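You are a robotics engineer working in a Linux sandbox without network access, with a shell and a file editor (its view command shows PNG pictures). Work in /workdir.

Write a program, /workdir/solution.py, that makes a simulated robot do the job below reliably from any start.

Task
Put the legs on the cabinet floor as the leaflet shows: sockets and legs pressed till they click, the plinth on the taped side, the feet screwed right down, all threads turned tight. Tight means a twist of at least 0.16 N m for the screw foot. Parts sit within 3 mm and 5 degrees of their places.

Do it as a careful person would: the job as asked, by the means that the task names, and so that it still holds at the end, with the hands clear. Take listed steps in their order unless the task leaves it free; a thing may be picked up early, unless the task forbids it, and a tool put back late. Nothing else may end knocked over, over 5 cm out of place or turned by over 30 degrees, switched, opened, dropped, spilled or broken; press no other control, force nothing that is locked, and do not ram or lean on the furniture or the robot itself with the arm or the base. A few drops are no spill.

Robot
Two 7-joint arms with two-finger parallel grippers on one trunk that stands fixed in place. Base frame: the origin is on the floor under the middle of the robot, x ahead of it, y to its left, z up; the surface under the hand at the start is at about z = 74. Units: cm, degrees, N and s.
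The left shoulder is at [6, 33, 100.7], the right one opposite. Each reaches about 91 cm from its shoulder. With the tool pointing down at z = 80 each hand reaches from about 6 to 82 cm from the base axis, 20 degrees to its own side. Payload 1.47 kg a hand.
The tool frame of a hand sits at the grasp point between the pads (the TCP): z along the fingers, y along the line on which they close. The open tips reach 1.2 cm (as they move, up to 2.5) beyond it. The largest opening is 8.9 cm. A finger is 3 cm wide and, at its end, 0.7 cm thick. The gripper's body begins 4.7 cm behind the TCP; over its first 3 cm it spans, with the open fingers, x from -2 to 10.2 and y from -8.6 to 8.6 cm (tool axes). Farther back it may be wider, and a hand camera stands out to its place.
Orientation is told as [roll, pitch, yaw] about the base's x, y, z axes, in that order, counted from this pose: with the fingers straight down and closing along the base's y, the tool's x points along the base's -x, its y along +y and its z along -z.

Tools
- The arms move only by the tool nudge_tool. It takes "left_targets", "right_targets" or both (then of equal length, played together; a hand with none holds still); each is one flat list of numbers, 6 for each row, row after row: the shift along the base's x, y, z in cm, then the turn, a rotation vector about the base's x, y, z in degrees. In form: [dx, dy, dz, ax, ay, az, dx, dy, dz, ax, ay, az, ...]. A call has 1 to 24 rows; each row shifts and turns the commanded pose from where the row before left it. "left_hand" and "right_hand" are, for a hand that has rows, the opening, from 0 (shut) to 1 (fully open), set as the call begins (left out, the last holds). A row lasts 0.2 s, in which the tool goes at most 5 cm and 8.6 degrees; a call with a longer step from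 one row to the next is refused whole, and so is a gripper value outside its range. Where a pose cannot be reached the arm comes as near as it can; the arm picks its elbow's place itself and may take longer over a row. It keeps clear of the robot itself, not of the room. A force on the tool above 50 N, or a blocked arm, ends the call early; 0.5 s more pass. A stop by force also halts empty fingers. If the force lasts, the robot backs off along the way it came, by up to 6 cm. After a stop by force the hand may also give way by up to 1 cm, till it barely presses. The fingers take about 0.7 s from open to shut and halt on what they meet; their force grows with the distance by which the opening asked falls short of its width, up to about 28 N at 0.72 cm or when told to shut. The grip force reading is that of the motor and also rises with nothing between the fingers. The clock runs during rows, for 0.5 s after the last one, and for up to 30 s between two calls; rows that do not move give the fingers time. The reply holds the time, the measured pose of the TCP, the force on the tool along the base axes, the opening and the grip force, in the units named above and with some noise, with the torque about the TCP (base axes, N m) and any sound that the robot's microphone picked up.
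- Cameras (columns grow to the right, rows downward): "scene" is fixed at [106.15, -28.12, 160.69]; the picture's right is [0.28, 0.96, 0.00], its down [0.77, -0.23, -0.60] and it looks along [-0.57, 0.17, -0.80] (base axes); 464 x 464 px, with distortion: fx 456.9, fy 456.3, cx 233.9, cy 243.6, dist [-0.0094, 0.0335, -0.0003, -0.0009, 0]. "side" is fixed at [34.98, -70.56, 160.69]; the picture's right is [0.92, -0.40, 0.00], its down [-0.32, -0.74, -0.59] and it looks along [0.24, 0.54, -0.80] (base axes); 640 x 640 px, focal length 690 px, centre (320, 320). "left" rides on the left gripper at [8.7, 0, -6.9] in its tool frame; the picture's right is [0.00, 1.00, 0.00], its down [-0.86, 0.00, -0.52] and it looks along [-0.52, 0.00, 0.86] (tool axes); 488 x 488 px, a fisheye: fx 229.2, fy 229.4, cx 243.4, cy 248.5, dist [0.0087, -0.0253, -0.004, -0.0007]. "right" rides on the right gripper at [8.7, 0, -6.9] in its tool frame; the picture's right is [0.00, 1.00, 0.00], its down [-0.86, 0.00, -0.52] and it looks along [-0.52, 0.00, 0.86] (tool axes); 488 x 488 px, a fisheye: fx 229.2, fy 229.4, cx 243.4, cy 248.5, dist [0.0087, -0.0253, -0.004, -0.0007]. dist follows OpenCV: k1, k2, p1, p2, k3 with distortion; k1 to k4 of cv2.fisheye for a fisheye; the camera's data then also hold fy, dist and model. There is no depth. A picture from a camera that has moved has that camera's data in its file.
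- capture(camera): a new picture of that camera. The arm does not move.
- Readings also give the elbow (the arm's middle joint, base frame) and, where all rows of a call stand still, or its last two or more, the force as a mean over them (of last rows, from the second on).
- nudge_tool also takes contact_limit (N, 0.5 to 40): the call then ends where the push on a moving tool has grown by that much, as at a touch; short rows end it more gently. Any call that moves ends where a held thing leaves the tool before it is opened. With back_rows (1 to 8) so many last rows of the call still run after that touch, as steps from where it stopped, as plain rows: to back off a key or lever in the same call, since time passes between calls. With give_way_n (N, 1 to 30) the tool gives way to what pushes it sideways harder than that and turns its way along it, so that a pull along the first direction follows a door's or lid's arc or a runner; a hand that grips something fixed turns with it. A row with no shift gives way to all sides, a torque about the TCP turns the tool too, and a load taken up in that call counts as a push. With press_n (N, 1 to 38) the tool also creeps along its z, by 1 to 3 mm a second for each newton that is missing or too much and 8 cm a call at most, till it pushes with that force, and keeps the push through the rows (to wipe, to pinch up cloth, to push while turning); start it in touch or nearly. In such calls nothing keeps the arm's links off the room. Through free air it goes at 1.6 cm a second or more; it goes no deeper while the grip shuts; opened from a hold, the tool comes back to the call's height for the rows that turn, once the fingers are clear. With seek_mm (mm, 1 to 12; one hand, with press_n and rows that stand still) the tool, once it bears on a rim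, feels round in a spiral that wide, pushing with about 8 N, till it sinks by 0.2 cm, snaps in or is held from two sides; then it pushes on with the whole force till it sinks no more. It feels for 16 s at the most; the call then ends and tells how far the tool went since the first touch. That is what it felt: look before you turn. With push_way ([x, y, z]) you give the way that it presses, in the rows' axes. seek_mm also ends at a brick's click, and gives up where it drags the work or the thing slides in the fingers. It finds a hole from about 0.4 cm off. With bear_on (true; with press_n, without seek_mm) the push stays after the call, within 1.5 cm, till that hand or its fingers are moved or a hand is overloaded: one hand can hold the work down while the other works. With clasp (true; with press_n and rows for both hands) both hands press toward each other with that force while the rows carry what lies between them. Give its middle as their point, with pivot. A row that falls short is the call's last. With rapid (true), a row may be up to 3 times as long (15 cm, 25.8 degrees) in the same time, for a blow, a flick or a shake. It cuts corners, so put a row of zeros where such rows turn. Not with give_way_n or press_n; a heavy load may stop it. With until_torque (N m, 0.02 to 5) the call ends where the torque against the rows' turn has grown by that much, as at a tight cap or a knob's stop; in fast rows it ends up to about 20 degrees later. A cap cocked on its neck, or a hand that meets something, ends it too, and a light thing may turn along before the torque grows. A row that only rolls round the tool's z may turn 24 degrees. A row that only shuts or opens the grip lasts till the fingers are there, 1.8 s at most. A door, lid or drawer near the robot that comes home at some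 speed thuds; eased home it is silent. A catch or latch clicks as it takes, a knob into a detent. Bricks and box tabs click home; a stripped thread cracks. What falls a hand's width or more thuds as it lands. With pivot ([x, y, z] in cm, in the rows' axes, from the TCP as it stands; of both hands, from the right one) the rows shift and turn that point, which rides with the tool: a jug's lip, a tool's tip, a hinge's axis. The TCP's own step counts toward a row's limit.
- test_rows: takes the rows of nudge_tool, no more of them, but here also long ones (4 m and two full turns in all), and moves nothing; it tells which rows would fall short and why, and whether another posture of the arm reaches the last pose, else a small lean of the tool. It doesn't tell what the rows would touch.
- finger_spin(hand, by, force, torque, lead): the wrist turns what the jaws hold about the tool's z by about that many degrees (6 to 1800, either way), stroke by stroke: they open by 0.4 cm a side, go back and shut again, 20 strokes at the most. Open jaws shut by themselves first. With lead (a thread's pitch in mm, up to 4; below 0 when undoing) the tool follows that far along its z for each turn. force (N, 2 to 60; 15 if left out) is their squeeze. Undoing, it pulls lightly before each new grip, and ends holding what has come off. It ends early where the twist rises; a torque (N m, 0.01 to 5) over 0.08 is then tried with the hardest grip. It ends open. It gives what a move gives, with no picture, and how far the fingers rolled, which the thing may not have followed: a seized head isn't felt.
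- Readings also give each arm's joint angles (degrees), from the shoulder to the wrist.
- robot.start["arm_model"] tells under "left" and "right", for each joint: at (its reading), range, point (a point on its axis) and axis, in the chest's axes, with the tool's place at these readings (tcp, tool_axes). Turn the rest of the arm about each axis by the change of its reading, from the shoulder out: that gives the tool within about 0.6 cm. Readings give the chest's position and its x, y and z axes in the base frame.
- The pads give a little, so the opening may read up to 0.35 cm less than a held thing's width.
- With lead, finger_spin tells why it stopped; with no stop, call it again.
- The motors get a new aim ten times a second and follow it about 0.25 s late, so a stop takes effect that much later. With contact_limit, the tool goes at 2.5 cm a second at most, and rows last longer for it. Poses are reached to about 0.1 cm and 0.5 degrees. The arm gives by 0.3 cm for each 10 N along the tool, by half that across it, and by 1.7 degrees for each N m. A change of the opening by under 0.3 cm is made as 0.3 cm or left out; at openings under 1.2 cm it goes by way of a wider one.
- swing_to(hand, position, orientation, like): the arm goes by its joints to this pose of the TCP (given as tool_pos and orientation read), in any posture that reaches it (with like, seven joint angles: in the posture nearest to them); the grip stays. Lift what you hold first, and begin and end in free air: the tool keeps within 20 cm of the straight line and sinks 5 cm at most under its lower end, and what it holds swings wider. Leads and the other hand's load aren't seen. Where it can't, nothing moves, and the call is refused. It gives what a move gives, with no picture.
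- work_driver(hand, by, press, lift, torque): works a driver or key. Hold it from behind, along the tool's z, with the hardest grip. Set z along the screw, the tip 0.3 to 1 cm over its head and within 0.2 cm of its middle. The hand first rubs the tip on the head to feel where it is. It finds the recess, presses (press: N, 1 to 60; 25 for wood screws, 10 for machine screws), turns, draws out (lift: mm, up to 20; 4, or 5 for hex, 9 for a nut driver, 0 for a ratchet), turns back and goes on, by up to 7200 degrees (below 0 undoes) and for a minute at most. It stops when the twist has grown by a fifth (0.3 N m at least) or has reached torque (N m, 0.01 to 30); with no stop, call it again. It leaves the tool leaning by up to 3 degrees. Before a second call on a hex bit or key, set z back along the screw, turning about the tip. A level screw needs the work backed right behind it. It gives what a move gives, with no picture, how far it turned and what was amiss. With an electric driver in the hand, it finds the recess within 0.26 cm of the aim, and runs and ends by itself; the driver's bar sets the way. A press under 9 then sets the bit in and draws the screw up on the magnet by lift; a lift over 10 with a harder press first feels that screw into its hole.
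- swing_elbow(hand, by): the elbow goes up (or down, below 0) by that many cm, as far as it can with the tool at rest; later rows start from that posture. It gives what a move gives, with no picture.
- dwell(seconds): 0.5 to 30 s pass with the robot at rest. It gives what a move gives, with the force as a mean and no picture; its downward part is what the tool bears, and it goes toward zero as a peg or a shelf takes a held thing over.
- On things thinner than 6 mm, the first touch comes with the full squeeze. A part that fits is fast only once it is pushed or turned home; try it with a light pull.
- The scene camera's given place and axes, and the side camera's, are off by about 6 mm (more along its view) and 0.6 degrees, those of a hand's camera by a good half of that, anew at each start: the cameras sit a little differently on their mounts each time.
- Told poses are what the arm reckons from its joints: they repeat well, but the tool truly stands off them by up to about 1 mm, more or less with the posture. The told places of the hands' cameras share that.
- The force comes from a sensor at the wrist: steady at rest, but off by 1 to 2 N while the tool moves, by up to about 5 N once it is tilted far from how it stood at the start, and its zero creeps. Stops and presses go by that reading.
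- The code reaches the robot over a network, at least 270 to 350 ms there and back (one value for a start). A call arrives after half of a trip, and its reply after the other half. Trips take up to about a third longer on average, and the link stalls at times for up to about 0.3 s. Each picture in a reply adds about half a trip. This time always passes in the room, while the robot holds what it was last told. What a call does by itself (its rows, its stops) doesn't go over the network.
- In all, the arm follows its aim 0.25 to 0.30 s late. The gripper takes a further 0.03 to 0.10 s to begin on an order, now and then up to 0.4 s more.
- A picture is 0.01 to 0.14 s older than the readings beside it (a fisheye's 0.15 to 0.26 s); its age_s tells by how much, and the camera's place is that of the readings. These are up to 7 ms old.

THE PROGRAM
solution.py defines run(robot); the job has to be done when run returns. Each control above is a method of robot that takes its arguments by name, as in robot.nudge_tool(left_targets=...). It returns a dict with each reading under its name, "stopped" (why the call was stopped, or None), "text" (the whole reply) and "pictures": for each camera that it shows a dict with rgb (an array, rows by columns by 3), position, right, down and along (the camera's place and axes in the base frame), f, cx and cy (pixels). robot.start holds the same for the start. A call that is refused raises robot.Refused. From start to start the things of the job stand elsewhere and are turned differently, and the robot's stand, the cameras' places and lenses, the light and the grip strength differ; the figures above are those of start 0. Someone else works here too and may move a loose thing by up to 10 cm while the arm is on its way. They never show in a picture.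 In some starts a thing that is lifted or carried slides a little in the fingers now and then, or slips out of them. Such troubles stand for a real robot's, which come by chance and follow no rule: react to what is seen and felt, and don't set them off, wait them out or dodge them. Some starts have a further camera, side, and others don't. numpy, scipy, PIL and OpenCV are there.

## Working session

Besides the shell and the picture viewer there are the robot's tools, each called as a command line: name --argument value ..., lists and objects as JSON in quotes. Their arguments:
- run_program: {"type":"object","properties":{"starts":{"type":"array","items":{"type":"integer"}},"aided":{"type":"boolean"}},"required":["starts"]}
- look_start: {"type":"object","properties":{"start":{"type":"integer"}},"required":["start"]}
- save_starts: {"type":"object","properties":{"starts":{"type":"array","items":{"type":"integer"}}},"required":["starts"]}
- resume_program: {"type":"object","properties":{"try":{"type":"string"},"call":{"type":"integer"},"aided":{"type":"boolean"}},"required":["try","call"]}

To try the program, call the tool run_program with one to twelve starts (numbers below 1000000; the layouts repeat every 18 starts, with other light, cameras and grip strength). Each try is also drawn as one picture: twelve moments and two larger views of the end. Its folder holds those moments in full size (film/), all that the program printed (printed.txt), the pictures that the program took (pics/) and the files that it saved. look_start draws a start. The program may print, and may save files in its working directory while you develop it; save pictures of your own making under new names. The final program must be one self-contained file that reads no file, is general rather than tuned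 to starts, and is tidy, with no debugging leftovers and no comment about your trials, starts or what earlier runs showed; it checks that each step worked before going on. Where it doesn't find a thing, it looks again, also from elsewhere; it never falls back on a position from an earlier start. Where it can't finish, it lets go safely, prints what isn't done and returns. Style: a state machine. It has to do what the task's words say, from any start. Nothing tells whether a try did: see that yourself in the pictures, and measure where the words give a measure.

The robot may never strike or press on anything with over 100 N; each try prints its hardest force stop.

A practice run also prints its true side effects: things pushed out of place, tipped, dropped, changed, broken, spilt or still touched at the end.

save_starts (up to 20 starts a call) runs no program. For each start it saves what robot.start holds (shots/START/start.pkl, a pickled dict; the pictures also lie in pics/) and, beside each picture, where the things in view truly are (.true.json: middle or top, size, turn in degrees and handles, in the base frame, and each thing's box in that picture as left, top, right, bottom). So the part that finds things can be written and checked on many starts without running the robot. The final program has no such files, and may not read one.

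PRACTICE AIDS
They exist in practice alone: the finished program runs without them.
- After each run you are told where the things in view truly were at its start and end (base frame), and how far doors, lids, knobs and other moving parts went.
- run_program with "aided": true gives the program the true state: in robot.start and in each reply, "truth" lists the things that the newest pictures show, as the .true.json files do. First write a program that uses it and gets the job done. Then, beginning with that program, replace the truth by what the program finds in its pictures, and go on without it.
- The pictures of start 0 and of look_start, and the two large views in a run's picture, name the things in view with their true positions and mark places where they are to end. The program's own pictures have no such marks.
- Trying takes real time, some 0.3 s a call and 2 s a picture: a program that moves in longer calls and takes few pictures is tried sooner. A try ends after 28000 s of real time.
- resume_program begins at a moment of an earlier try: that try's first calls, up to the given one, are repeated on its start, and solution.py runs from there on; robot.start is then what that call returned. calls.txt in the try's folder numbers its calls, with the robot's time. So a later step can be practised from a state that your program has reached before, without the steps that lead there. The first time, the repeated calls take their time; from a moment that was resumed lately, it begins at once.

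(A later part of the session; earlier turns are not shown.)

```bash
cd /workdir; cat dev/src/50_*.py dev/src/60_*.py
```

```text
# --------------------------------------------------------------------------
# The arms
# --------------------------------------------------------------------------

WRIST_BACK, WRIST_SIDE, FULL_STRETCH = 24.7, 7.6, 64.9
MOST_ROWS = 24


class Trouble(Exception):
    """A step did not go as planned."""


def tool_pose(place, yaw, tilt=(0, 0, 0)):
    """The tool turned from straight down, first about the vertical and then by the tilt."""
    return pose_of(place, turn(np.asarray(tilt, float)) @ turn(Z * yaw) @ DOWNWARD)


def yaw_and_tilt(tool):
    tilt = tilt_of(-tool[:3, 2])
    return yaw_of(turn(-tilt) @ tool[:3, :3] @ DOWNWARD), tilt


class Arm:
    """One arm.  It keeps the commanded pose, from which the robot counts its rows."""

    def __init__(self, link, side):
        self.link, self.side = link, side
        self.outward = 1 if side == "left" else -1
        chest = pose_of(link.reply["chest position"], np.array(link.reply["chest axes"]).T)
        self.shoulder = carry(chest, link.robot.start["arm_model"][side]["point"][0])
        self.aim = self.pose
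        self.camera = Camera()

    def reading(self, name):
        return np.array(self.link.reply[f"{self.side}_{name}"], float)

    @property
    def pose(self):
        axes = Rotation.from_euler("xyz", self.reading("orientation"), degrees=True).as_matrix()
        return pose_of(self.reading("tool_pos"), axes @ DOWNWARD)

    @property
    def width(self):
        return float(self.reading("width"))

    def stretch(self, tools):
        """The distance from the shoulder to the wrist for these tool poses."""
        way = tools[..., :3, 3] - WRIST_BACK * tools[..., :3, 2] - self.shoulder
        along = (way * tools[..., :3, 2]).sum(axis=-1)
        across = np.sqrt(np.maximum((way ** 2).sum(axis=-1) - along ** 2, 0))
        return np.hypot(along, across - WRIST_SIDE)

    def bearing(self, tools):
        way = tools[..., :3, 3] - WRIST_BACK * tools[..., :3, 2] - self.shoulder
        return np.arctan2(way[..., 1], way[..., 0])

    def roll(self, tools):
        """About the last joint's angle: zero with the camera on the side away from the shoulder."""
        camera, up = tools[..., :3, 0], -tools[..., :3, 2]
        level = camera - camera[..., 2:] / np.maximum(1 + up[..., 2:], 1e-6) * (up + Z)
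        return wrap(np.arctan2(level[..., 1], level[..., 0]) - self.bearing(tools))

    def strain(self, tools):
        """How awkward these tool poses are for the arm; infinite for those that it cannot take."""
        stretch = np.maximum(self.stretch(tools), self.stretch(tools + np.outer(np.eye(4)[2], np.eye(4)[3]) * 4))
        lean = np.arccos(np.clip(-tools[..., 2, 2], -1, 1)) / DEG
        bearing, roll = self.bearing(tools), np.abs(self.roll(tools)) / DEG
        aside = np.abs(tools[..., 1, 2] * np.cos(bearing) - tools[..., 0, 2] * np.sin(bearing))
        strain = (lean / 25) ** 2 + (np.maximum(stretch - 60, 0) / 3) ** 2 + (roll / 150) ** 4 + (1.5 * aside) ** 2
        return np.where((stretch < FULL_STRETCH - 0.8) & (lean < 56) & (roll < 145 - 35 * aside), strain, np.inf)

    def within_reach(self, tool, margin=0.5):
        """The pose, drawn toward the shoulder as far as need be."""
        while self.stretch(tool) > FULL_STRETCH - margin:
            tool = shifted(tool, turn(Z * self.bearing(tool)) @ X * -0.2)
        return tool

    def rolled_pose(self, place, roll, lean=0.0):
        """The tool at a place with this roll, its body leaning toward the shoulder."""
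        bearing = self.bearing(tool_pose(place, 0))
        return tool_pose(place, bearing + math.pi + roll, turn(Z * bearing) @ Y * -lean)

    def regain_posture(self):
        """Swings the elbow up and outward, where the joints are far from their limits; the tool stays."""
        angles = Rotation.from_matrix(self.aim[:3, :3] @ DOWNWARD).as_euler("xyz", degrees=True)
        last = self.outward * self.roll(self.aim) / DEG + 20
        try:
            self.link.call("swing_to", hand=self.side, position=self.aim[:3, 3].tolist(), orientation=angles.tolist(),
                           like=[-75.0, 25.0, 50.0, 115.0, -20.0, 80.0, float(last)])
        except self.link.robot.Refused:
            return
        self.aim = self.pose

    def sweep(self, start, end, is_present=False):
        """Poses from start to end on a straight line, rolling the way that the wrist allows."""
        (yaw, tilt), (end_yaw, end_tilt) = yaw_and_tilt(start), yaw_and_tilt(end)
        roll = self.roll(start)
        if is_present:
            joint = self.outward * self.reading("joint angles")[6] * DEG
            roll = joint + wrap(roll - joint) if abs(roll) > 2 else roll
        spin = self.bearing(end) + self.roll(end) - self.bearing(start) - roll
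        shift = end[:3, 3] - start[:3, 3]
        angle = abs(spin) + np.linalg.norm(end_tilt - tilt)
        count = max(1, math.ceil(max(np.linalg.norm(shift) / 3.5, angle / (8 * DEG))))
        return [tool_pose(start[:3, 3] + shift * part, yaw + spin * part, tilt + (end_tilt - tilt) * part)
                for part in np.arange(1, count + 1) / count]

    def rows(self, poses):
        """Rounded steps from the aim through the poses, each of which makes up for the rounding before it."""
        rows, pose = [], self.aim
        for goal in poses:
            shift, spin = (goal[:3, 3] - pose[:3, 3]).round(2), (turn_between(pose, goal) / DEG).round(1)
            pose = pose_of(pose[:3, 3] + shift, turn(spin * DEG) @ pose[:3, :3])
            rows += shift.tolist() + spin.tolist()
        return rows

    def can_follow(self, poses):
        picks = np.unique(np.linspace(0, len(poses) - 1, MOST_ROWS).round().astype(int))
        try:
            reply = self.link.call("test_rows", **{self.side + "_targets": self.rows([poses[i] for i in picks])})
        except self.link.robot.Refused:
            return False
        return "fall short" not in reply["text"]

    def nudge(self, poses, width=None, **options):
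        """Sets the opening and goes through the poses.  Tells why it stopped, or None."""
        if width is not None:
            options[self.side + "_hand"] = min(1.0, width / WIDEST)
        for first in range(0, len(poses), MOST_ROWS):
            batch = poses[first:first + MOST_ROWS]
            reply = self.link.call("nudge_tool", **{self.side + "_targets": self.rows(batch)}, **options)
            options.pop(self.side + "_hand", None)
            stop = reply["stopped"] or ("out of reach" if "out of reach" in reply["text"] else None)
            self.aim = self.pose if stop else batch[-1]
            if stop:
                return stop
        return None

    def follow(self, poses, width=None, **options):
        """Goes through the poses in free air."""
        stop = self.nudge(poses, width, **options)
        if stop:
            raise Trouble(f"the {self.side} arm stopped: {stop}")

    def line(self, shift, step):
        count = max(1, math.ceil(np.linalg.norm(shift) / step))
        return [shifted(self.aim, shift * (row + 1) / count) for row in range(count)]

    def picture(self, screens):
        """A view taken at rest; the own gripper and the screens hide part of it."""
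        self.link.call("dwell", seconds=0.5)
        if math.dist(self.aim[:3, 3], self.pose[:3, 3]) > 0.2 or np.linalg.norm(turn_between(self.aim, self.pose)) > DEG:
            self.aim = self.pose
        return self.view_of(self.link.call("capture", camera=self.side), screens)

    def view_of(self, reply, screens):
        own = [shape.at(self.pose) for shape in finger_shapes(self.width) + PALM]
        return View(reply["pictures"][self.side], self.camera, own + screens)

    @property
    def shapes(self):
        return [shape.at(self.pose) for shape in finger_shapes(self.width) + PALM + WRIST]

    def set_width(self, width):
        self.nudge([self.aim] * 3, width)

    def touch_down(self, depth, force, step=0.4):
        """Lowers the tool by the depth at most.  Tells whether it touched something."""
        step = max(step, depth / MOST_ROWS + 1e-6)
        return self.nudge(self.line(-Z * depth, step), contact_limit=force) is not None

    def seek(self, force):
        """Feels round for the hole under the held part and pushes it in."""
        self.nudge([self.aim] * 3, press_n=force, seek_mm=4, push_way=[0, 0, -1])
        self.aim = self.pose

    def push_down(self, force):
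        """Pushes with the force, then eases off and listens."""
        if not self.touch_down(3.5, force, 0.15):
            self.nudge(paced([self.aim, self.pose]))
        self.link.call("dwell", seconds=0.5)

    def twist(self):
        """The clockwise torque that the tool exerts about the vertical."""
        return -self.reading("torque")[2]


class Link:
    """The robot's controls, with its latest readings and the clicks that it has heard."""

    def __init__(self, robot):
        self.robot = robot
        self.reply = robot.start
        self.clicks = 0

    def call(self, control, **arguments):
        reply = getattr(self.robot, control)(**arguments)
        if "left_tool_pos" in reply:
            self.reply = reply
        self.clicks += "snap" in str(reply.get("heard"))
        return reply
# --------------------------------------------------------------------------
# Grasps and ways
# --------------------------------------------------------------------------

HOVER = 5.0
STROKE_STEP = 10 * DEG


@dataclass(eq=False)
class Grasp:
    """The tool's pose in a part's frame, the width that is held and the opening before and after."""
    tool: np.ndarray
    width: float
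    opening: float
    cost: float = 0.0

    @cached_property
    def fingers(self):
        return np.concatenate([finger_points(self.opening), finger_points(self.width)])


def side_grasp(width, play, lean, lowest, corner=None, yaw=0, cost=0.0):
    """A grasp across a part's axis, leaning about the closing line.

    The pads' lowest corner is at the height lowest and that far from the axis.
    With a lean above zero the camera is on the high side.
    """
    lean *= DEG
    axes, side = turn(Y * lean) @ DOWNWARD, math.copysign(1, lean)
    if corner is None:
        corner = max(0.7, 1.5 * math.cos(lean) - 1.3 * abs(math.sin(lean)))
    tips = np.array((side * corner, 0, lowest)) + 1.5 * side * axes[:, 0]
    tool = flat_pose(0, 0, 0, yaw * DEG) @ pose_of(tips - tip_length(width) * axes[:, 2], axes)
    return Grasp(tool, width, width + play, cost + (lean / (35 * DEG)) ** 2)


def end_grasp(depth, side):
    """A grasp on a leg's two end faces."""
    axes = np.array([-side * Y, side * Z, X]).T
    axes[:, 0] = np.cross(axes[:, 1], axes[:, 2])
    return Grasp(pose_of((depth - tip_length(LEG_HEIGHT), 0, LEG_HEIGHT / 2), axes), LEG_HEIGHT, WIDEST, 3 - depth)


LEANS = (0, 10, 15, 20, 25, 30, 35, 40, -10, -20, -30, -40)
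GRASPS = {
    SOCKET: [side_grasp(3.92, 1.9, lean, 0.65, yaw=yaw) for lean in LEANS for yaw in (0, 90)],
    LEG: [side_grasp(2.84, 2.2, lean, 4.6) for lean in LEANS]
    + [side_grasp(2.84, 2.2, lean, 4.2, 3 * math.cos(lean * DEG) - 1.15, cost=0.5) for lean in (-36, -42, -50, 45, 60)]
    + [side_grasp(2.84, 2.2, 90, 2.4, -1.1, cost=-4)]
    + [end_grasp(depth, side) for depth in (0.9, 0.45) for side in (1, -1)],
    FOOT: [side_grasp(4.76, 1.6, lean, lowest, cost=0.3 * lowest) for lean in LEANS + (50, -50) for lowest in (1.2, 1.95)],
    PLINTH: [side_grasp(1.52, 2.6, lean, 3.7, yaw=yaw) for lean in (0, 10, -10, 20, -20) for yaw in (0, 180)],
}
SYMMETRIES = {kind: np.array([flat_pose(0, 0, 0, index * 2 * math.pi / count) for index in range(count)])
              for kind, count in ((SOCKET, 2), (LEG, 36), (FOOT, 36), (PLINTH, 1))}


def obstacles_of(things):
    """The things' shapes, grown by how far the gripper is to keep off them, and the table."""
    margins = {PANEL: 0.0, BOARD: np.array((0.3, 0.3, 0)), LEAFLET: 1.2}
    return [TABLE] + [shape.grown(margins.get(thing.kind, 0.25)) for thing in things for shape in thing.shapes]


def crowding(tools, grasp, obstacles):
    """A cost for each tool pose that brings the gripper near the obstacles; infinite if it would touch."""
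    fingers = clearance(obstacles, carry_all(tools, grasp.fingers), 0.6)
    body = clearance(obstacles, carry_all(tools, body_points(grasp.opening)), 2.0)
    return np.where((fingers > 0.12) & (body > 0.6), 1.5 * (0.6 - fingers) + (2.0 - body), np.inf)


class Spot:
    """A place of a part, with the ways in which the arms could hold it there."""

    def __init__(self, part, obstacles, failures, site=None):
        self.part, self.obstacles, self.failures, self.site = part, obstacles, failures, site
        grasps = np.array([grasp.tool for grasp in GRASPS[part.kind]])
        self.tools = part.pose @ SYMMETRIES[part.kind][None] @ grasps[:, None]
        self.strains, self.holds = {}, {}

    def strain(self, arm):
        """The arm's strain for each grasp and turn, raised near the poses that have failed."""
        if arm not in self.strains:
            strain = arm.strain(self.tools)
            for failed in (tool for who, tool in self.failures if who is arm):
                likeness = (self.tools[..., :3, :3] * failed[:3, :3]).sum(axis=(-1, -2))
                is_near = np.linalg.norm(self.tools[..., :3, 3] - failed[:3, 3], axis=-1) < 3
                strain = strain + 6 * is_near * ramp(likeness, 2.85, 3.0)
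            self.strains[arm] = strain
        return self.strains[arm]

    def hold(self, arm, index):
        """The cost and the tool pose of the best turn of this grasp."""
        if (arm, index) not in self.holds:
            costs, tools = self.strain(arm)[index].copy(), self.tools[index]
            able, grasp = np.isfinite(costs), GRASPS[self.part.kind][index]
            if able.any():
                above = tools[able] + np.outer(np.eye(4)[2], np.eye(4)[3]) * HOVER
                costs[able] += np.maximum(crowding(tools[able], grasp, self.obstacles),
                                          crowding(above, grasp, self.obstacles))
            self.holds[arm, index] = costs.min(), tools[np.argmin(costs)]
        return self.holds[arm, index]


@dataclass(eq=False)
class Move:
    """One arm takes a part at one spot and leaves it at another."""
    cost: float
    arm: Arm = None
    grasp: Grasp = None
    start: Spot = None
    end: Spot = None
    pick: np.ndarray = None
    place: np.ndarray = None


def cheapest_move(arms, start, end, limit=np.inf):
    grasps, best = GRASPS[start.part.kind], Move(limit)
    bounds = [(start.strain(arm)[index].min() + end.strain(arm)[index].min() + grasp.cost, arm, index)
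              for arm in arms for index, grasp in enumerate(grasps)]
    for bound, arm, index in sorted(bounds, key=lambda entry: entry[0]):
        if bound >= best.cost:
            break
        cost, pick = start.hold(arm, index)
        if cost < best.cost:
            more, place = end.hold(arm, index)
            if cost + more + grasps[index].cost < best.cost:
                best = Move(cost + more + grasps[index].cost, arm, grasps[index], start, end, pick, place)
    return best if best.arm else Move(np.inf)


def cheapest_chain(arms, start, end, stops, extra=6.0):
    """The cost of getting a part from start to end, by way of a stop if that is better, and the first move."""
    first = cheapest_move(arms, start, end)
    total = first.cost
    for stop in stops if total > extra + 3 else ():
        second = cheapest_move(arms, stop, end, total - extra)
        if second.arm:
            move = cheapest_move(arms, start, stop, total - extra - second.cost)
            if move.arm:
                total, first = move.cost + second.cost + extra, move
    return total, first


def best_stroke(arms, foot, obstacles, failures):
    """The arm, the grasp and the run of tool poses that turn a foot clockwise with the longest easy stroke."""
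    spot, best = Spot(foot, obstacles, failures), (-np.inf,)
    for arm, (index, grasp) in itertools.product(arms, enumerate(GRASPS[FOOT])):
        tools, strain = spot.tools[index], spot.strain(arm)[index]
        if carry(grasp.tool, grasp.fingers)[:, 2].min() > 1.5 or np.isfinite(strain).sum() < 6:
            continue
        order = np.argsort(-arm.roll(tools))
        tools, costs = tools[order], (strain + crowding(tools, grasp, obstacles))[order]
        for first, last in itertools.combinations(range(len(tools)), 2):
            worth = 12 * math.log(last - first) - costs[first:last + 1].max() - grasp.cost
            if worth > best[0]:
                best = (worth, arm, grasp, tools[first:last + 1])
    if len(best) == 1:
        raise Trouble("neither hand can turn a foot")
    return best[1:]


def best_touch(arms, leg, obstacles, failures):
    """The arm and the tool pose with which shut fingertips bear on a leg's top."""
    found = []
    for arm, lean, yaw in itertools.product(arms, (0, 10, 20, 30), range(0, 360, 15)):
        axes = turn(Z * yaw * DEG) @ turn(X * lean * DEG) @ DOWNWARD
        low_edge = Z * LEG_HEIGHT + turn(Z * yaw * DEG) @ Y * (0.0 if lean == 0 else -0.1)
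        tips = low_edge - 0.7 * axes[:, 1] * np.sign(-axes[2, 1]) * (lean > 0)
        tool = leg.pose @ pose_of(tips - tip_length(0) * axes[:, 2], axes)
        cost = arm.strain(tool) + crowding(tool[None], Grasp(tool, 0, 0), obstacles)[0]
        cost += 6 * sum(who is arm and np.allclose(failed[:3, :3], tool[:3, :3], atol=0.3) for who, failed in failures)
        found.append((-cost, (arm, tool)))
    best = best_of(found, -np.inf)
    if not best:
        raise Trouble("neither hand can press a leg")
    return best


def route(arm, start, goal, obstacles, width, load=None, is_present=True):
    """Tool poses from start to goal: up, across as low as is free, and down.

    The load is the points of what the hand holds, in the tool's frame.
    """
    points = np.concatenate([finger_points(width), body_points(width)] + ([] if load is None else [load]))
    lowest = max(start[2, 3], goal[2, 3])
    for height in np.arange(lowest, max(lowest, 112) + 0.1, 1.5):
        for bulge in (0, 5, 10):
            up, over = (shifted(pose, Z * (height - pose[2, 3])) for pose in (start, goal))
            across = [up] + arm.sweep(up, over, is_present)
            bends = np.sin(np.linspace(0, math.pi, len(across))) * min(bulge, len(across) / 2)
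            across = [arm.within_reach(shifted(pose, -X * bend)) for pose, bend in zip(across, bends)]
            ends = [min(1.2, clearance(obstacles, carry(pose, points)) - 0.05) for pose in (start, goal)]
            needs = np.full(len(across), 1.2)
            needs[[0, -1]] = ends
            if (clearance(obstacles, carry_all(np.array(across), points), 1.3) >= needs).all():
                return paced([start] + across + [goal])
    raise Trouble(f"no free way for the {arm.side} arm")


def paced(poses):
    """The poses after the first, with more between them where a step is too long for a row."""
    rows = []
    for start, end in zip(poses, poses[1:]):
        shift, spin = end[:3, 3] - start[:3, 3], turn_between(start, end)
        count = math.ceil(max(np.linalg.norm(shift) / 3.6, np.linalg.norm(spin) / (8.3 * DEG)) - 1e-4)
        rows += [pose_of(start[:3, 3] + shift * part, turn(spin * part) @ start[:3, :3])
                 for part in np.arange(1, count + 1) / max(count, 1)]
    return rows or poses[-1:]
```

```bash
cd /workdir; cat dev/src/70_*.py dev/src/80_*.py
```

```text
# --------------------------------------------------------------------------
# What is known about the bench
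# --------------------------------------------------------------------------

ORDER = (SOCKET, LEG, PLINTH, FOOT)


class Bench:
    """The things on the table: the panel with what is fitted to it, the loose parts and the rest."""

    def __init__(self):
        self.panel = self.leaflet = None
        self.boards = [None, None]
        self.loose = []
        self.fitted = {}
        self.tight = set()

    @property
    def assembly(self):
        return [self.panel] + list(self.fitted.values())

    @property
    def things(self):
        return [thing for thing in self.assembly + [self.leaflet] + self.boards + self.loose if thing]

    def apart_from(self, *things):
        return [thing for thing in self.things if thing not in things]

    def open_sites(self, kind):
        return [site for site in range(len(SEATS[kind])) if (kind, site) not in self.fitted]

    def seat(self, kind, site):
        return self.panel.pose @ SEATS[kind][site]

    def rest_on(self, kind, site):
        """Where a part is left on its site; a foot stands on its thread until it is turned."""
        return shifted(self.seat(kind, site), Z * THREAD_LENGTH * (kind is FOOT))

    def move_panel(self, pose):
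        motion = pose @ inverse(self.panel.pose)
        for thing in self.assembly:
            thing.pose = motion @ thing.pose

    def track_panel(self, views, reach=1.0):
        """Fits the assembly to the views.  Tells whether it is near where it was."""
        before = self.panel.pose
        others = shapes_of(self.apart_from(*self.assembly))
        if fit(self.assembly, views, others, ON_SURFACE, reach) > 0.55:
            return True
        self.move_panel(before)
        return False

    def refind_panel(self, views):
        if self.track_panel(views):
            return True
        found = find_panel(views)
        if found:
            self.move_panel(found.pose)
        return bool(found) and self.track_panel(views)

    def take_stock(self, views):
        """Finds the loose parts and their boards anew."""
        self.loose = []
        known = self.assembly + [self.leaflet] * bool(self.leaflet)
        if self.open_sites(PLINTH):
            self.loose += filter(None, [find_plinth(views, shapes_of(known))])
        kinds = [kind for kind in (SOCKET, LEG, FOOT) if self.open_sites(kind)]
        self.loose += find_parts(views, self.panel, known + self.loose, kinds)
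        self.boards = [find_board(slots, self.loose, board) for slots, board in zip(BOARD_SLOTS, self.boards)]
        for part in self.loose:
            if part.kind is SOCKET and is_in_slot(part):
                part.pose = flat_pose(*part.pose[:3, 3], yaw_of(self.boards[0].pose) + 90 * DEG)

    def confirm(self, part, views):
        """Fits a loose part to close views.  Tells whether it is where it was thought to be."""
        before = part.pose
        slack = (1.5, 1.5, 0, 0, 0, 0.2 * (part.kind is PLINTH or abs(before[2, 2]) < 0.99))
        score = fit([part], views, shapes_of(self.apart_from(part)) + [TABLE], slack, 0.7)
        return score > 0.55 and gap(before, part.pose) < 0.8

    def note_fitted(self, part, site):
        self.loose.remove(part)
        part.pose = self.rest_on(part.kind, site)
        self.fitted[part.kind, site] = part

    def undone(self):
        counts = [(len(self.open_sites(kind)), f"{kind.name} to fit") for kind in ORDER]
        counts.append((len(SITES) - len(self.tight), "foot to tighten"))
        return [f"{count} x {what}" for count, what in counts if count]

    def missing(self):
        return [kind for kind in ORDER if sum(part.kind is kind for part in self.loose) < len(self.open_sites(kind))]

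    def stops(self, kind, obstacles, failures):
        """Free spots on the panel where a part can be set down to be taken anew."""
        stops = []
        for rest, place in itertools.product(STOP_RESTS.get(kind, ()), ((0, 0.5), (-4, 0.5), (4, 0.5), (0, 5), (0, -4))):
            for yaw in np.arange(0, 360, 20 if len(rest.yaws) > 1 else 360) * DEG:
                part = Thing(kind, self.panel.pose @ flat_pose(*place, 0, yaw) @ rest.pose)
                if clearance(obstacles, skin(part.shapes[:2], 1.5) + Z * 0.7) > 0.6:
                    stops.append(Spot(part, obstacles, failures))
        return stops

    def next_move(self, arms, kind, failures):
        """The move to make now, so that all parts of this kind get to their sites with the least strain."""
        parts, sites = [part for part in self.loose if part.kind is kind], self.open_sites(kind)
        costs, moves = np.zeros((len(parts), len(sites))), {}
        for row, part in enumerate(parts):
            obstacles = obstacles_of(self.apart_from(part))
            start, stops = Spot(part, obstacles, failures), self.stops(kind, obstacles, failures)
            for column, site in enumerate(sites):
                end = Spot(Thing(kind, self.rest_on(kind, site)), obstacles, failures, site)
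                costs[row, column], moves[row, column] = cheapest_chain(
                    arms, start, end, () if is_in_slot(part) and len(parts) > 1 else stops)
        pairs = [pair for pair in zip(*linear_sum_assignment(np.minimum(costs, 100))) if moves[pair].arm]
        return max((moves[pair] for pair in pairs), default=None,
                   key=lambda move: (not is_in_slot(move.start.part), move.cost))
# --------------------------------------------------------------------------
# The job, as a state machine
# --------------------------------------------------------------------------

SAFE_HEIGHT = 87.5
MOST_SETBACKS = 24

# Where a hand looks from: ahead and outward of the panel's middle, height, roll and lean in degrees.
PANEL_LOOKS = [(0, 0, 102, -130, 0), (0, 0, 91, -90, 0), (0, 0, 91, 0, 25), (0, 0, 91, 120, 0)]
TABLE_LOOKS = [(-8, 28, 97, 120, 0), (8, 30, 97, 60, 0), (8, 30, 97, -60, 0), (-8, 30, 97, -120, 0)]
WIDER_LOOKS = [(-16, 10, 97, -60, 0), (-14, 42, 99, 0, 0), (14, 46, 99, 110, 10), (22, 22, 99, -110, 20)]
SEARCH_LOOKS = [(-6, 4, 106, 120, 0), (4, 22, 106, 0, 10), (4, 4, 106, -120, 0)]
MIDDLE_OF_TABLE = np.array((56.0, 0.0))

# How far above its rest a part first meets the rim that it has to pass.
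LEAD_INS = {SOCKET: 1.1, LEG: 2.4, PLINTH: 4.2, FOOT: 0.45}
FIRM_PUSH, HARD_PUSH = 22, 39
TIGHT_TWIST = 0.23
CLICKING = (SOCKET, LEG)


class Job:
    """Each state is a method that does one step and gives the next state."""

    def __init__(self, robot):
        self.link = Link(robot)
        self.arms = [Arm(self.link, side) for side in ("left", "right")]
        self.bench = Bench()
        self.parked = set()
        self.failures = []
        self.setbacks = 0
        self.move = self.held = self.goal = self.site = None
        self.attempts = self.blind_surveys = 0

    def run(self):
        state = self.find_panel
        while state:
            try:
                state = state()
            except (Trouble, self.link.robot.Refused) as trouble:
                state = self.setback(trouble, self.recover)

    def setback(self, what, state):
        print("Setback:", what)
        self.setbacks += 1
        return state if self.setbacks < MOST_SETBACKS else self.finish

    # ---- Getting about and looking

    def park(self, arm):
        if arm not in self.parked:
            self.go(arm, arm.rolled_pose((44, 47 * arm.outward, 103), -arm.outward * 100 * DEG), WIDEST)
            arm.regain_posture()
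            self.parked.add(arm)

    def travel(self, arm, goal, width):
        for other in self.arms:
            if other is not arm:
                self.park(other)
        self.parked.discard(arm)
        self.go(arm, goal, width)

    def way(self, arm, start, goal, width):
        if self.held is None:
            return route(arm, start, goal, obstacles_of(self.bench.things), width)
        part = self.move.start.part
        load = carry(self.held, skin(part.kind.shapes, 1.0))
        return route(arm, start, goal, obstacles_of(self.bench.apart_from(part)), self.move.grasp.width, load)

    def go(self, arm, goal, width):
        """Takes the hand to the goal by a free way; a width of None leaves the grip as it is."""
        poses = self.way(arm, arm.aim, goal, width)
        if not arm.can_follow(poses) and self.held is None:
            arm.follow(self.way(arm, arm.aim, arm.rolled_pose((46, 30 * arm.outward, 104), arm.roll(goal)), width))
            arm.regain_posture()
            poses = self.way(arm, arm.aim, goal, width)
        if not arm.can_follow(poses):
            self.failures.append((arm, goal))
            raise Trouble(f"the {arm.side} arm cannot get there")
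        arm.follow(poses, width)

    def screens(self, arm):
        return [shape for other in self.arms if other is not arm for shape in other.shapes]

    def look(self, arm):
        return arm.picture(self.screens(arm))

    def tour(self, looks, middle=None):
        """Views of both hands from round the panel's middle."""
        views = []
        middle = self.bench.panel.pose[:2, 3] if middle is None else middle
        for arm in sorted(self.arms, key=lambda arm: arm in self.parked):
            for ahead, outward, height, roll, lean in looks:
                way = middle + (ahead, outward * arm.outward) - arm.shoulder[:2]
                place = arm.shoulder[:2] + unit(way) * np.clip(np.linalg.norm(way), 32, 66)
                try:
                    self.travel(arm, arm.rolled_pose((*place, height), roll * arm.outward * DEG, lean * DEG), WIDEST)
                except Trouble as trouble:
                    print("A look is left out:", trouble)
                    continue
                views.append(self.look(arm))
        return views

    # ---- States: taking in the bench

    def find_panel(self):
        views = [arm.view_of(self.link.robot.start, self.screens(arm)) for arm in self.arms] * (self.setbacks == 0)
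        self.bench.panel = find_panel(views) if views else None
        if not self.bench.panel:
            views += self.tour(SEARCH_LOOKS, MIDDLE_OF_TABLE)
            self.bench.panel = find_panel(views)
        if not self.bench.panel:
            return self.setback("the panel is not in sight", self.find_panel if self.setbacks < 2 else self.finish)
        self.bench.leaflet = find_leaflet(views, self.bench.panel)
        return self.calibrate

    def calibrate(self):
        bench = self.bench
        views = self.tour(PANEL_LOOKS + TABLE_LOOKS)
        calibrate([arm.camera for arm in self.arms], bench.panel, views, [])
        if agreement([bench.panel], views) < 0.7:
            return self.setback("the views of the panel do not agree", self.find_panel)
        bench.leaflet = find_leaflet(views, bench.panel) or bench.leaflet
        return self.take_stock(views)

    def survey(self):
        views = self.tour(PANEL_LOOKS[1:] + TABLE_LOOKS)
        if not self.bench.refind_panel(views):
            return self.setback("the panel is not where it was", self.survey)
        return self.take_stock(views)

    def take_stock(self, views):
        self.bench.take_stock(views)
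        if self.bench.missing():
            self.bench.take_stock(views + self.tour(WIDER_LOOKS))
        return self.choose

    def choose(self):
        bench = self.bench
        loose_feet = [site for kind, site in bench.fitted if kind is FOOT and site not in bench.tight]
        if loose_feet:
            self.site = loose_feet[0]
            return self.screw
        kinds = [kind for kind in ORDER if bench.open_sites(kind)]
        if not kinds:
            return self.inspect
        self.move, self.attempts = bench.next_move(self.arms, kinds[0], self.failures), 0
        if self.move:
            self.blind_surveys = 0
            return self.pick
        self.blind_surveys += 1
        return self.setback(f"no {kinds[0].name} can be taken", self.survey if self.blind_surveys < 3 else self.finish)

    # ---- States: moving one part

    def pick(self):
        move, arm, part = self.move, self.move.arm, self.move.start.part
        offset = inverse(part.pose) @ move.pick
        self.travel(arm, shifted(move.pick, Z * max(HOVER, SAFE_HEIGHT - move.pick[2, 3])), move.grasp.opening)
        if not self.bench.confirm(part, [self.look(arm)]):
            return self.setback(f"the {part.kind.name} is not where it was", self.survey)
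        pick = move.pick = part.pose @ offset
        arm.follow(paced([arm.aim, shifted(pick, Z * HOVER)]))
        if arm.touch_down(HOVER, 5):
            self.failures.append((arm, pick))
            raise Trouble(f"the fingers met something over the {part.kind.name}")
        self.held = inverse(offset)
        over = shifted(pick, Z * HOVER)
        onward = self.way(arm, over, shifted(move.place, Z * HOVER), None)
        if not arm.can_follow([over] + onward + [move.place]):
            self.held = None
            self.failures.append((arm, move.place))
            arm.follow(arm.line(Z * HOVER, 2))
            return self.setback(f"the {arm.side} arm could not bring the {part.kind.name}", self.choose)
        arm.set_width(0)
        if not self.is_holding():
            self.held = None
            arm.set_width(move.grasp.opening)
            raise Trouble(f"the fingers did not take the {part.kind.name}")
        arm.follow(arm.line(Z * 2.4, 0.6) + [over])
        return self.carry

    def is_holding(self):
        return self.held is not None and abs(self.move.arm.width - self.move.grasp.width) < 0.3

    def carry(self):
        self.go(self.move.arm, shifted(self.move.place, Z * HOVER), None)
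        return self.aim

    def aim(self):
        """Sees how the part sits in the fingers and where the panel is, and corrects the goal by both."""
        move, arm, part, bench = self.move, self.move.arm, self.move.start.part, self.bench
        if not self.is_holding():
            raise Trouble(f"the {part.kind.name} slipped out")
        view, before = self.look(arm), bench.panel.pose
        meant = move.place @ self.held
        part.pose = arm.pose @ self.held
        fit_in_hand(part, arm.pose, view, shapes_of(bench.apart_from(part)))
        self.held = inverse(arm.pose) @ part.pose
        if not bench.refind_panel([view]):
            raise Trouble("the panel is not where it was")
        move.place = bench.panel.pose @ inverse(before) @ meant @ inverse(self.held)
        if math.dist(move.place[:3, 3] + Z * HOVER, arm.aim[:3, 3]) > 1.5:
            return self.carry
        return self.set_down if move.end.site is None else self.insert

    def set_down(self):
        arm, part = self.move.arm, self.move.start.part
        arm.follow(paced([arm.aim, shifted(self.move.place, Z * HOVER), shifted(self.move.place, Z)]))
        arm.touch_down(1.6, 2, 0.15)
        part.pose = self.move.place @ self.held
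        self.let_go()
        return self.choose

    def let_go(self):
        arm = self.move.arm
        self.held = None
        arm.set_width(self.move.grasp.opening)
        arm.follow(arm.line(Z * HOVER, 1.7))

    def insert(self):
        move, arm, kind, link = self.move, self.move.arm, self.move.start.part.kind, self.link
        start, clicks = LEAD_INS[kind] + 0.5, link.clicks

        def is_in():
            return arm.pose[2, 3] - move.place[2, 3] < min(0.6, LEAD_INS[kind] * 0.55) or link.clicks > clicks

        arm.follow(paced([arm.aim, shifted(move.place, Z * HOVER), shifted(move.place, Z * start)]))
        arm.touch_down(start + 1.0, 7, 0.25)
        if self.is_holding() and not is_in():
            arm.seek(FIRM_PUSH if kind in CLICKING else 8)
        if not self.is_holding():
            raise Trouble(f"the {kind.name} slipped out")
        if not is_in():
            arm.follow(arm.line(Z * (move.place[2, 3] + HOVER - arm.aim[2, 3]), 1.0))
            self.attempts += 1
            return self.setback(f"the {kind.name} missed its place", self.aim if self.attempts < 3 else self.put_back)
        for force in (FIRM_PUSH, HARD_PUSH) if kind in CLICKING else ():
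            if link.clicks == clicks:
                arm.push_down(force)
        self.site = move.end.site
        self.bench.note_fitted(move.start.part, self.site)
        self.let_go()
        return self.press if kind is LEG and link.clicks == clicks else self.choose

    def put_back(self):
        move = self.move
        self.failures.append((move.arm, move.place))
        move.place = move.pick
        self.go(move.arm, shifted(move.place, Z * HOVER), None)
        self.set_down()
        return self.survey

    def press(self):
        """Presses a leg home with the shut fingertips on its top."""
        leg, clicks = self.bench.fitted[LEG, self.site], self.link.clicks
        obstacles = obstacles_of(self.bench.apart_from(leg))
        arm, tool = best_touch(self.arms, leg, obstacles, self.failures)
        self.travel(arm, shifted(tool, Z * HOVER), 0)
        before = self.bench.panel.pose
        if not self.bench.track_panel([self.look(arm)]):
            raise Trouble("the panel is not where it was")
        tool = self.bench.panel.pose @ inverse(before) @ tool
        arm.follow(paced([arm.aim, shifted(tool, Z * 1.2)]))
        arm.touch_down(2.0, 2.5, 0.15)
        for _ in range(2):
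            if self.link.clicks == clicks:
                arm.push_down(40)
        arm.follow(arm.line(Z * HOVER, 1.7))
        if self.link.clicks == clicks:
            print("A leg was pressed hard but was not heard to click.")
        return self.choose

    def screw(self):
        """Turns a foot down stroke by stroke, with a light push, until the twist rises."""
        bench, foot = self.bench, self.bench.fitted[FOOT, self.site]
        arm, grasp, tools = best_stroke(self.arms, foot, obstacles_of(bench.apart_from(foot)), self.failures)
        offset, stroke = inverse(foot.pose) @ tools[0], (len(tools) - 1) * STROKE_STEP
        is_upright = tools[0][2, 2] < -0.999
        self.travel(arm, shifted(tools[0], Z * HOVER), grasp.opening)
        if not bench.track_panel([self.look(arm)]):
            raise Trouble("the panel is not where it was")
        arm.follow(paced([arm.aim, shifted(foot.pose @ offset, Z * HOVER)]))
        if arm.touch_down(HOVER, 5):
            raise Trouble("the fingers met something over the foot")

        def arc(start, end, step, sink=0.0):
            """Tool poses from one clockwise angle round the foot to another, sinking on the way."""
            parts = np.linspace(0, 1, math.ceil(abs(end - start) / step) + 1)[1:]
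            return [foot.pose @ flat_pose(0, 0, -sink * part ** 0.5, -start - (end - start) * part) @ offset for part in parts]

        while stroke > 60 * DEG and not arm.can_follow(arc(0, stroke, STROKE_STEP)):
            stroke -= 2 * STROKE_STEP
        fast = (20 if is_upright else 8) * DEG
        for _ in range(math.ceil(8 * 2 * math.pi / stroke)):
            height = foot.pose[2, 3] - bench.seat(FOOT, self.site)[2, 3]
            sink = min(height, stroke / (2 * math.pi) * THREAD_PITCH)
            step, slack = fast if height > sink + 0.04 else 8 * DEG, arm.twist()
            start = arm.aim
            stop = arm.nudge([arm.aim] * 3 + arc(0, stroke, step, sink + 0.15), 0, until_torque=0.15, rapid=step > 8.5 * DEG)
            if abs(arm.width - grasp.width) > 0.3:
                raise Trouble("the fingers did not take the foot")
            angle = min(stroke, (-turn_between(start, arm.aim)[2] + 0.1) % (2 * math.pi) - 0.1)
            foot.pose = shifted(foot.pose, -Z * sink * angle / stroke)
            for _ in range(20 if stop else 0):
                if arm.twist() - slack > TIGHT_TWIST:
                    bench.tight.add(self.site)
                    break
                angle += 2 * DEG
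                arm.nudge([turned(arm.aim, -Z * 2 * DEG, foot.pose[:3, 3])] * 3)
            if self.site in bench.tight:
                break
            arm.follow([arm.aim] * 3 + arc(angle, 0, fast), grasp.opening, rapid=is_upright)
        arm.set_width(grasp.opening)
        arm.follow(arm.line(Z * HOVER, 1.7))
        return self.choose if self.site in bench.tight else self.setback("a foot does not get tight", self.survey)

    # ---- States: setbacks and the end

    def recover(self):
        for arm in self.arms:
            arm.aim = arm.pose
        if self.is_holding():
            return self.put_back
        self.held = None
        for arm in self.arms:
            if arm not in self.parked:
                arm.follow(arm.line(Z * max(1.0, 93 - arm.aim[2, 3]), 2))
        return self.survey if self.bench.panel else self.find_panel

    def inspect(self):
        return self.finish

    def finish(self):
        for arm in self.arms:
            try:
                self.park(arm)
            except (Trouble, self.link.robot.Refused) as trouble:
                print("A hand could not be parked:", trouble)
        undone = self.bench.undone()
        print("Not done: " + ", ".join(undone) if undone else "The job is done.")


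def run(robot):
    Job(robot).run()
```

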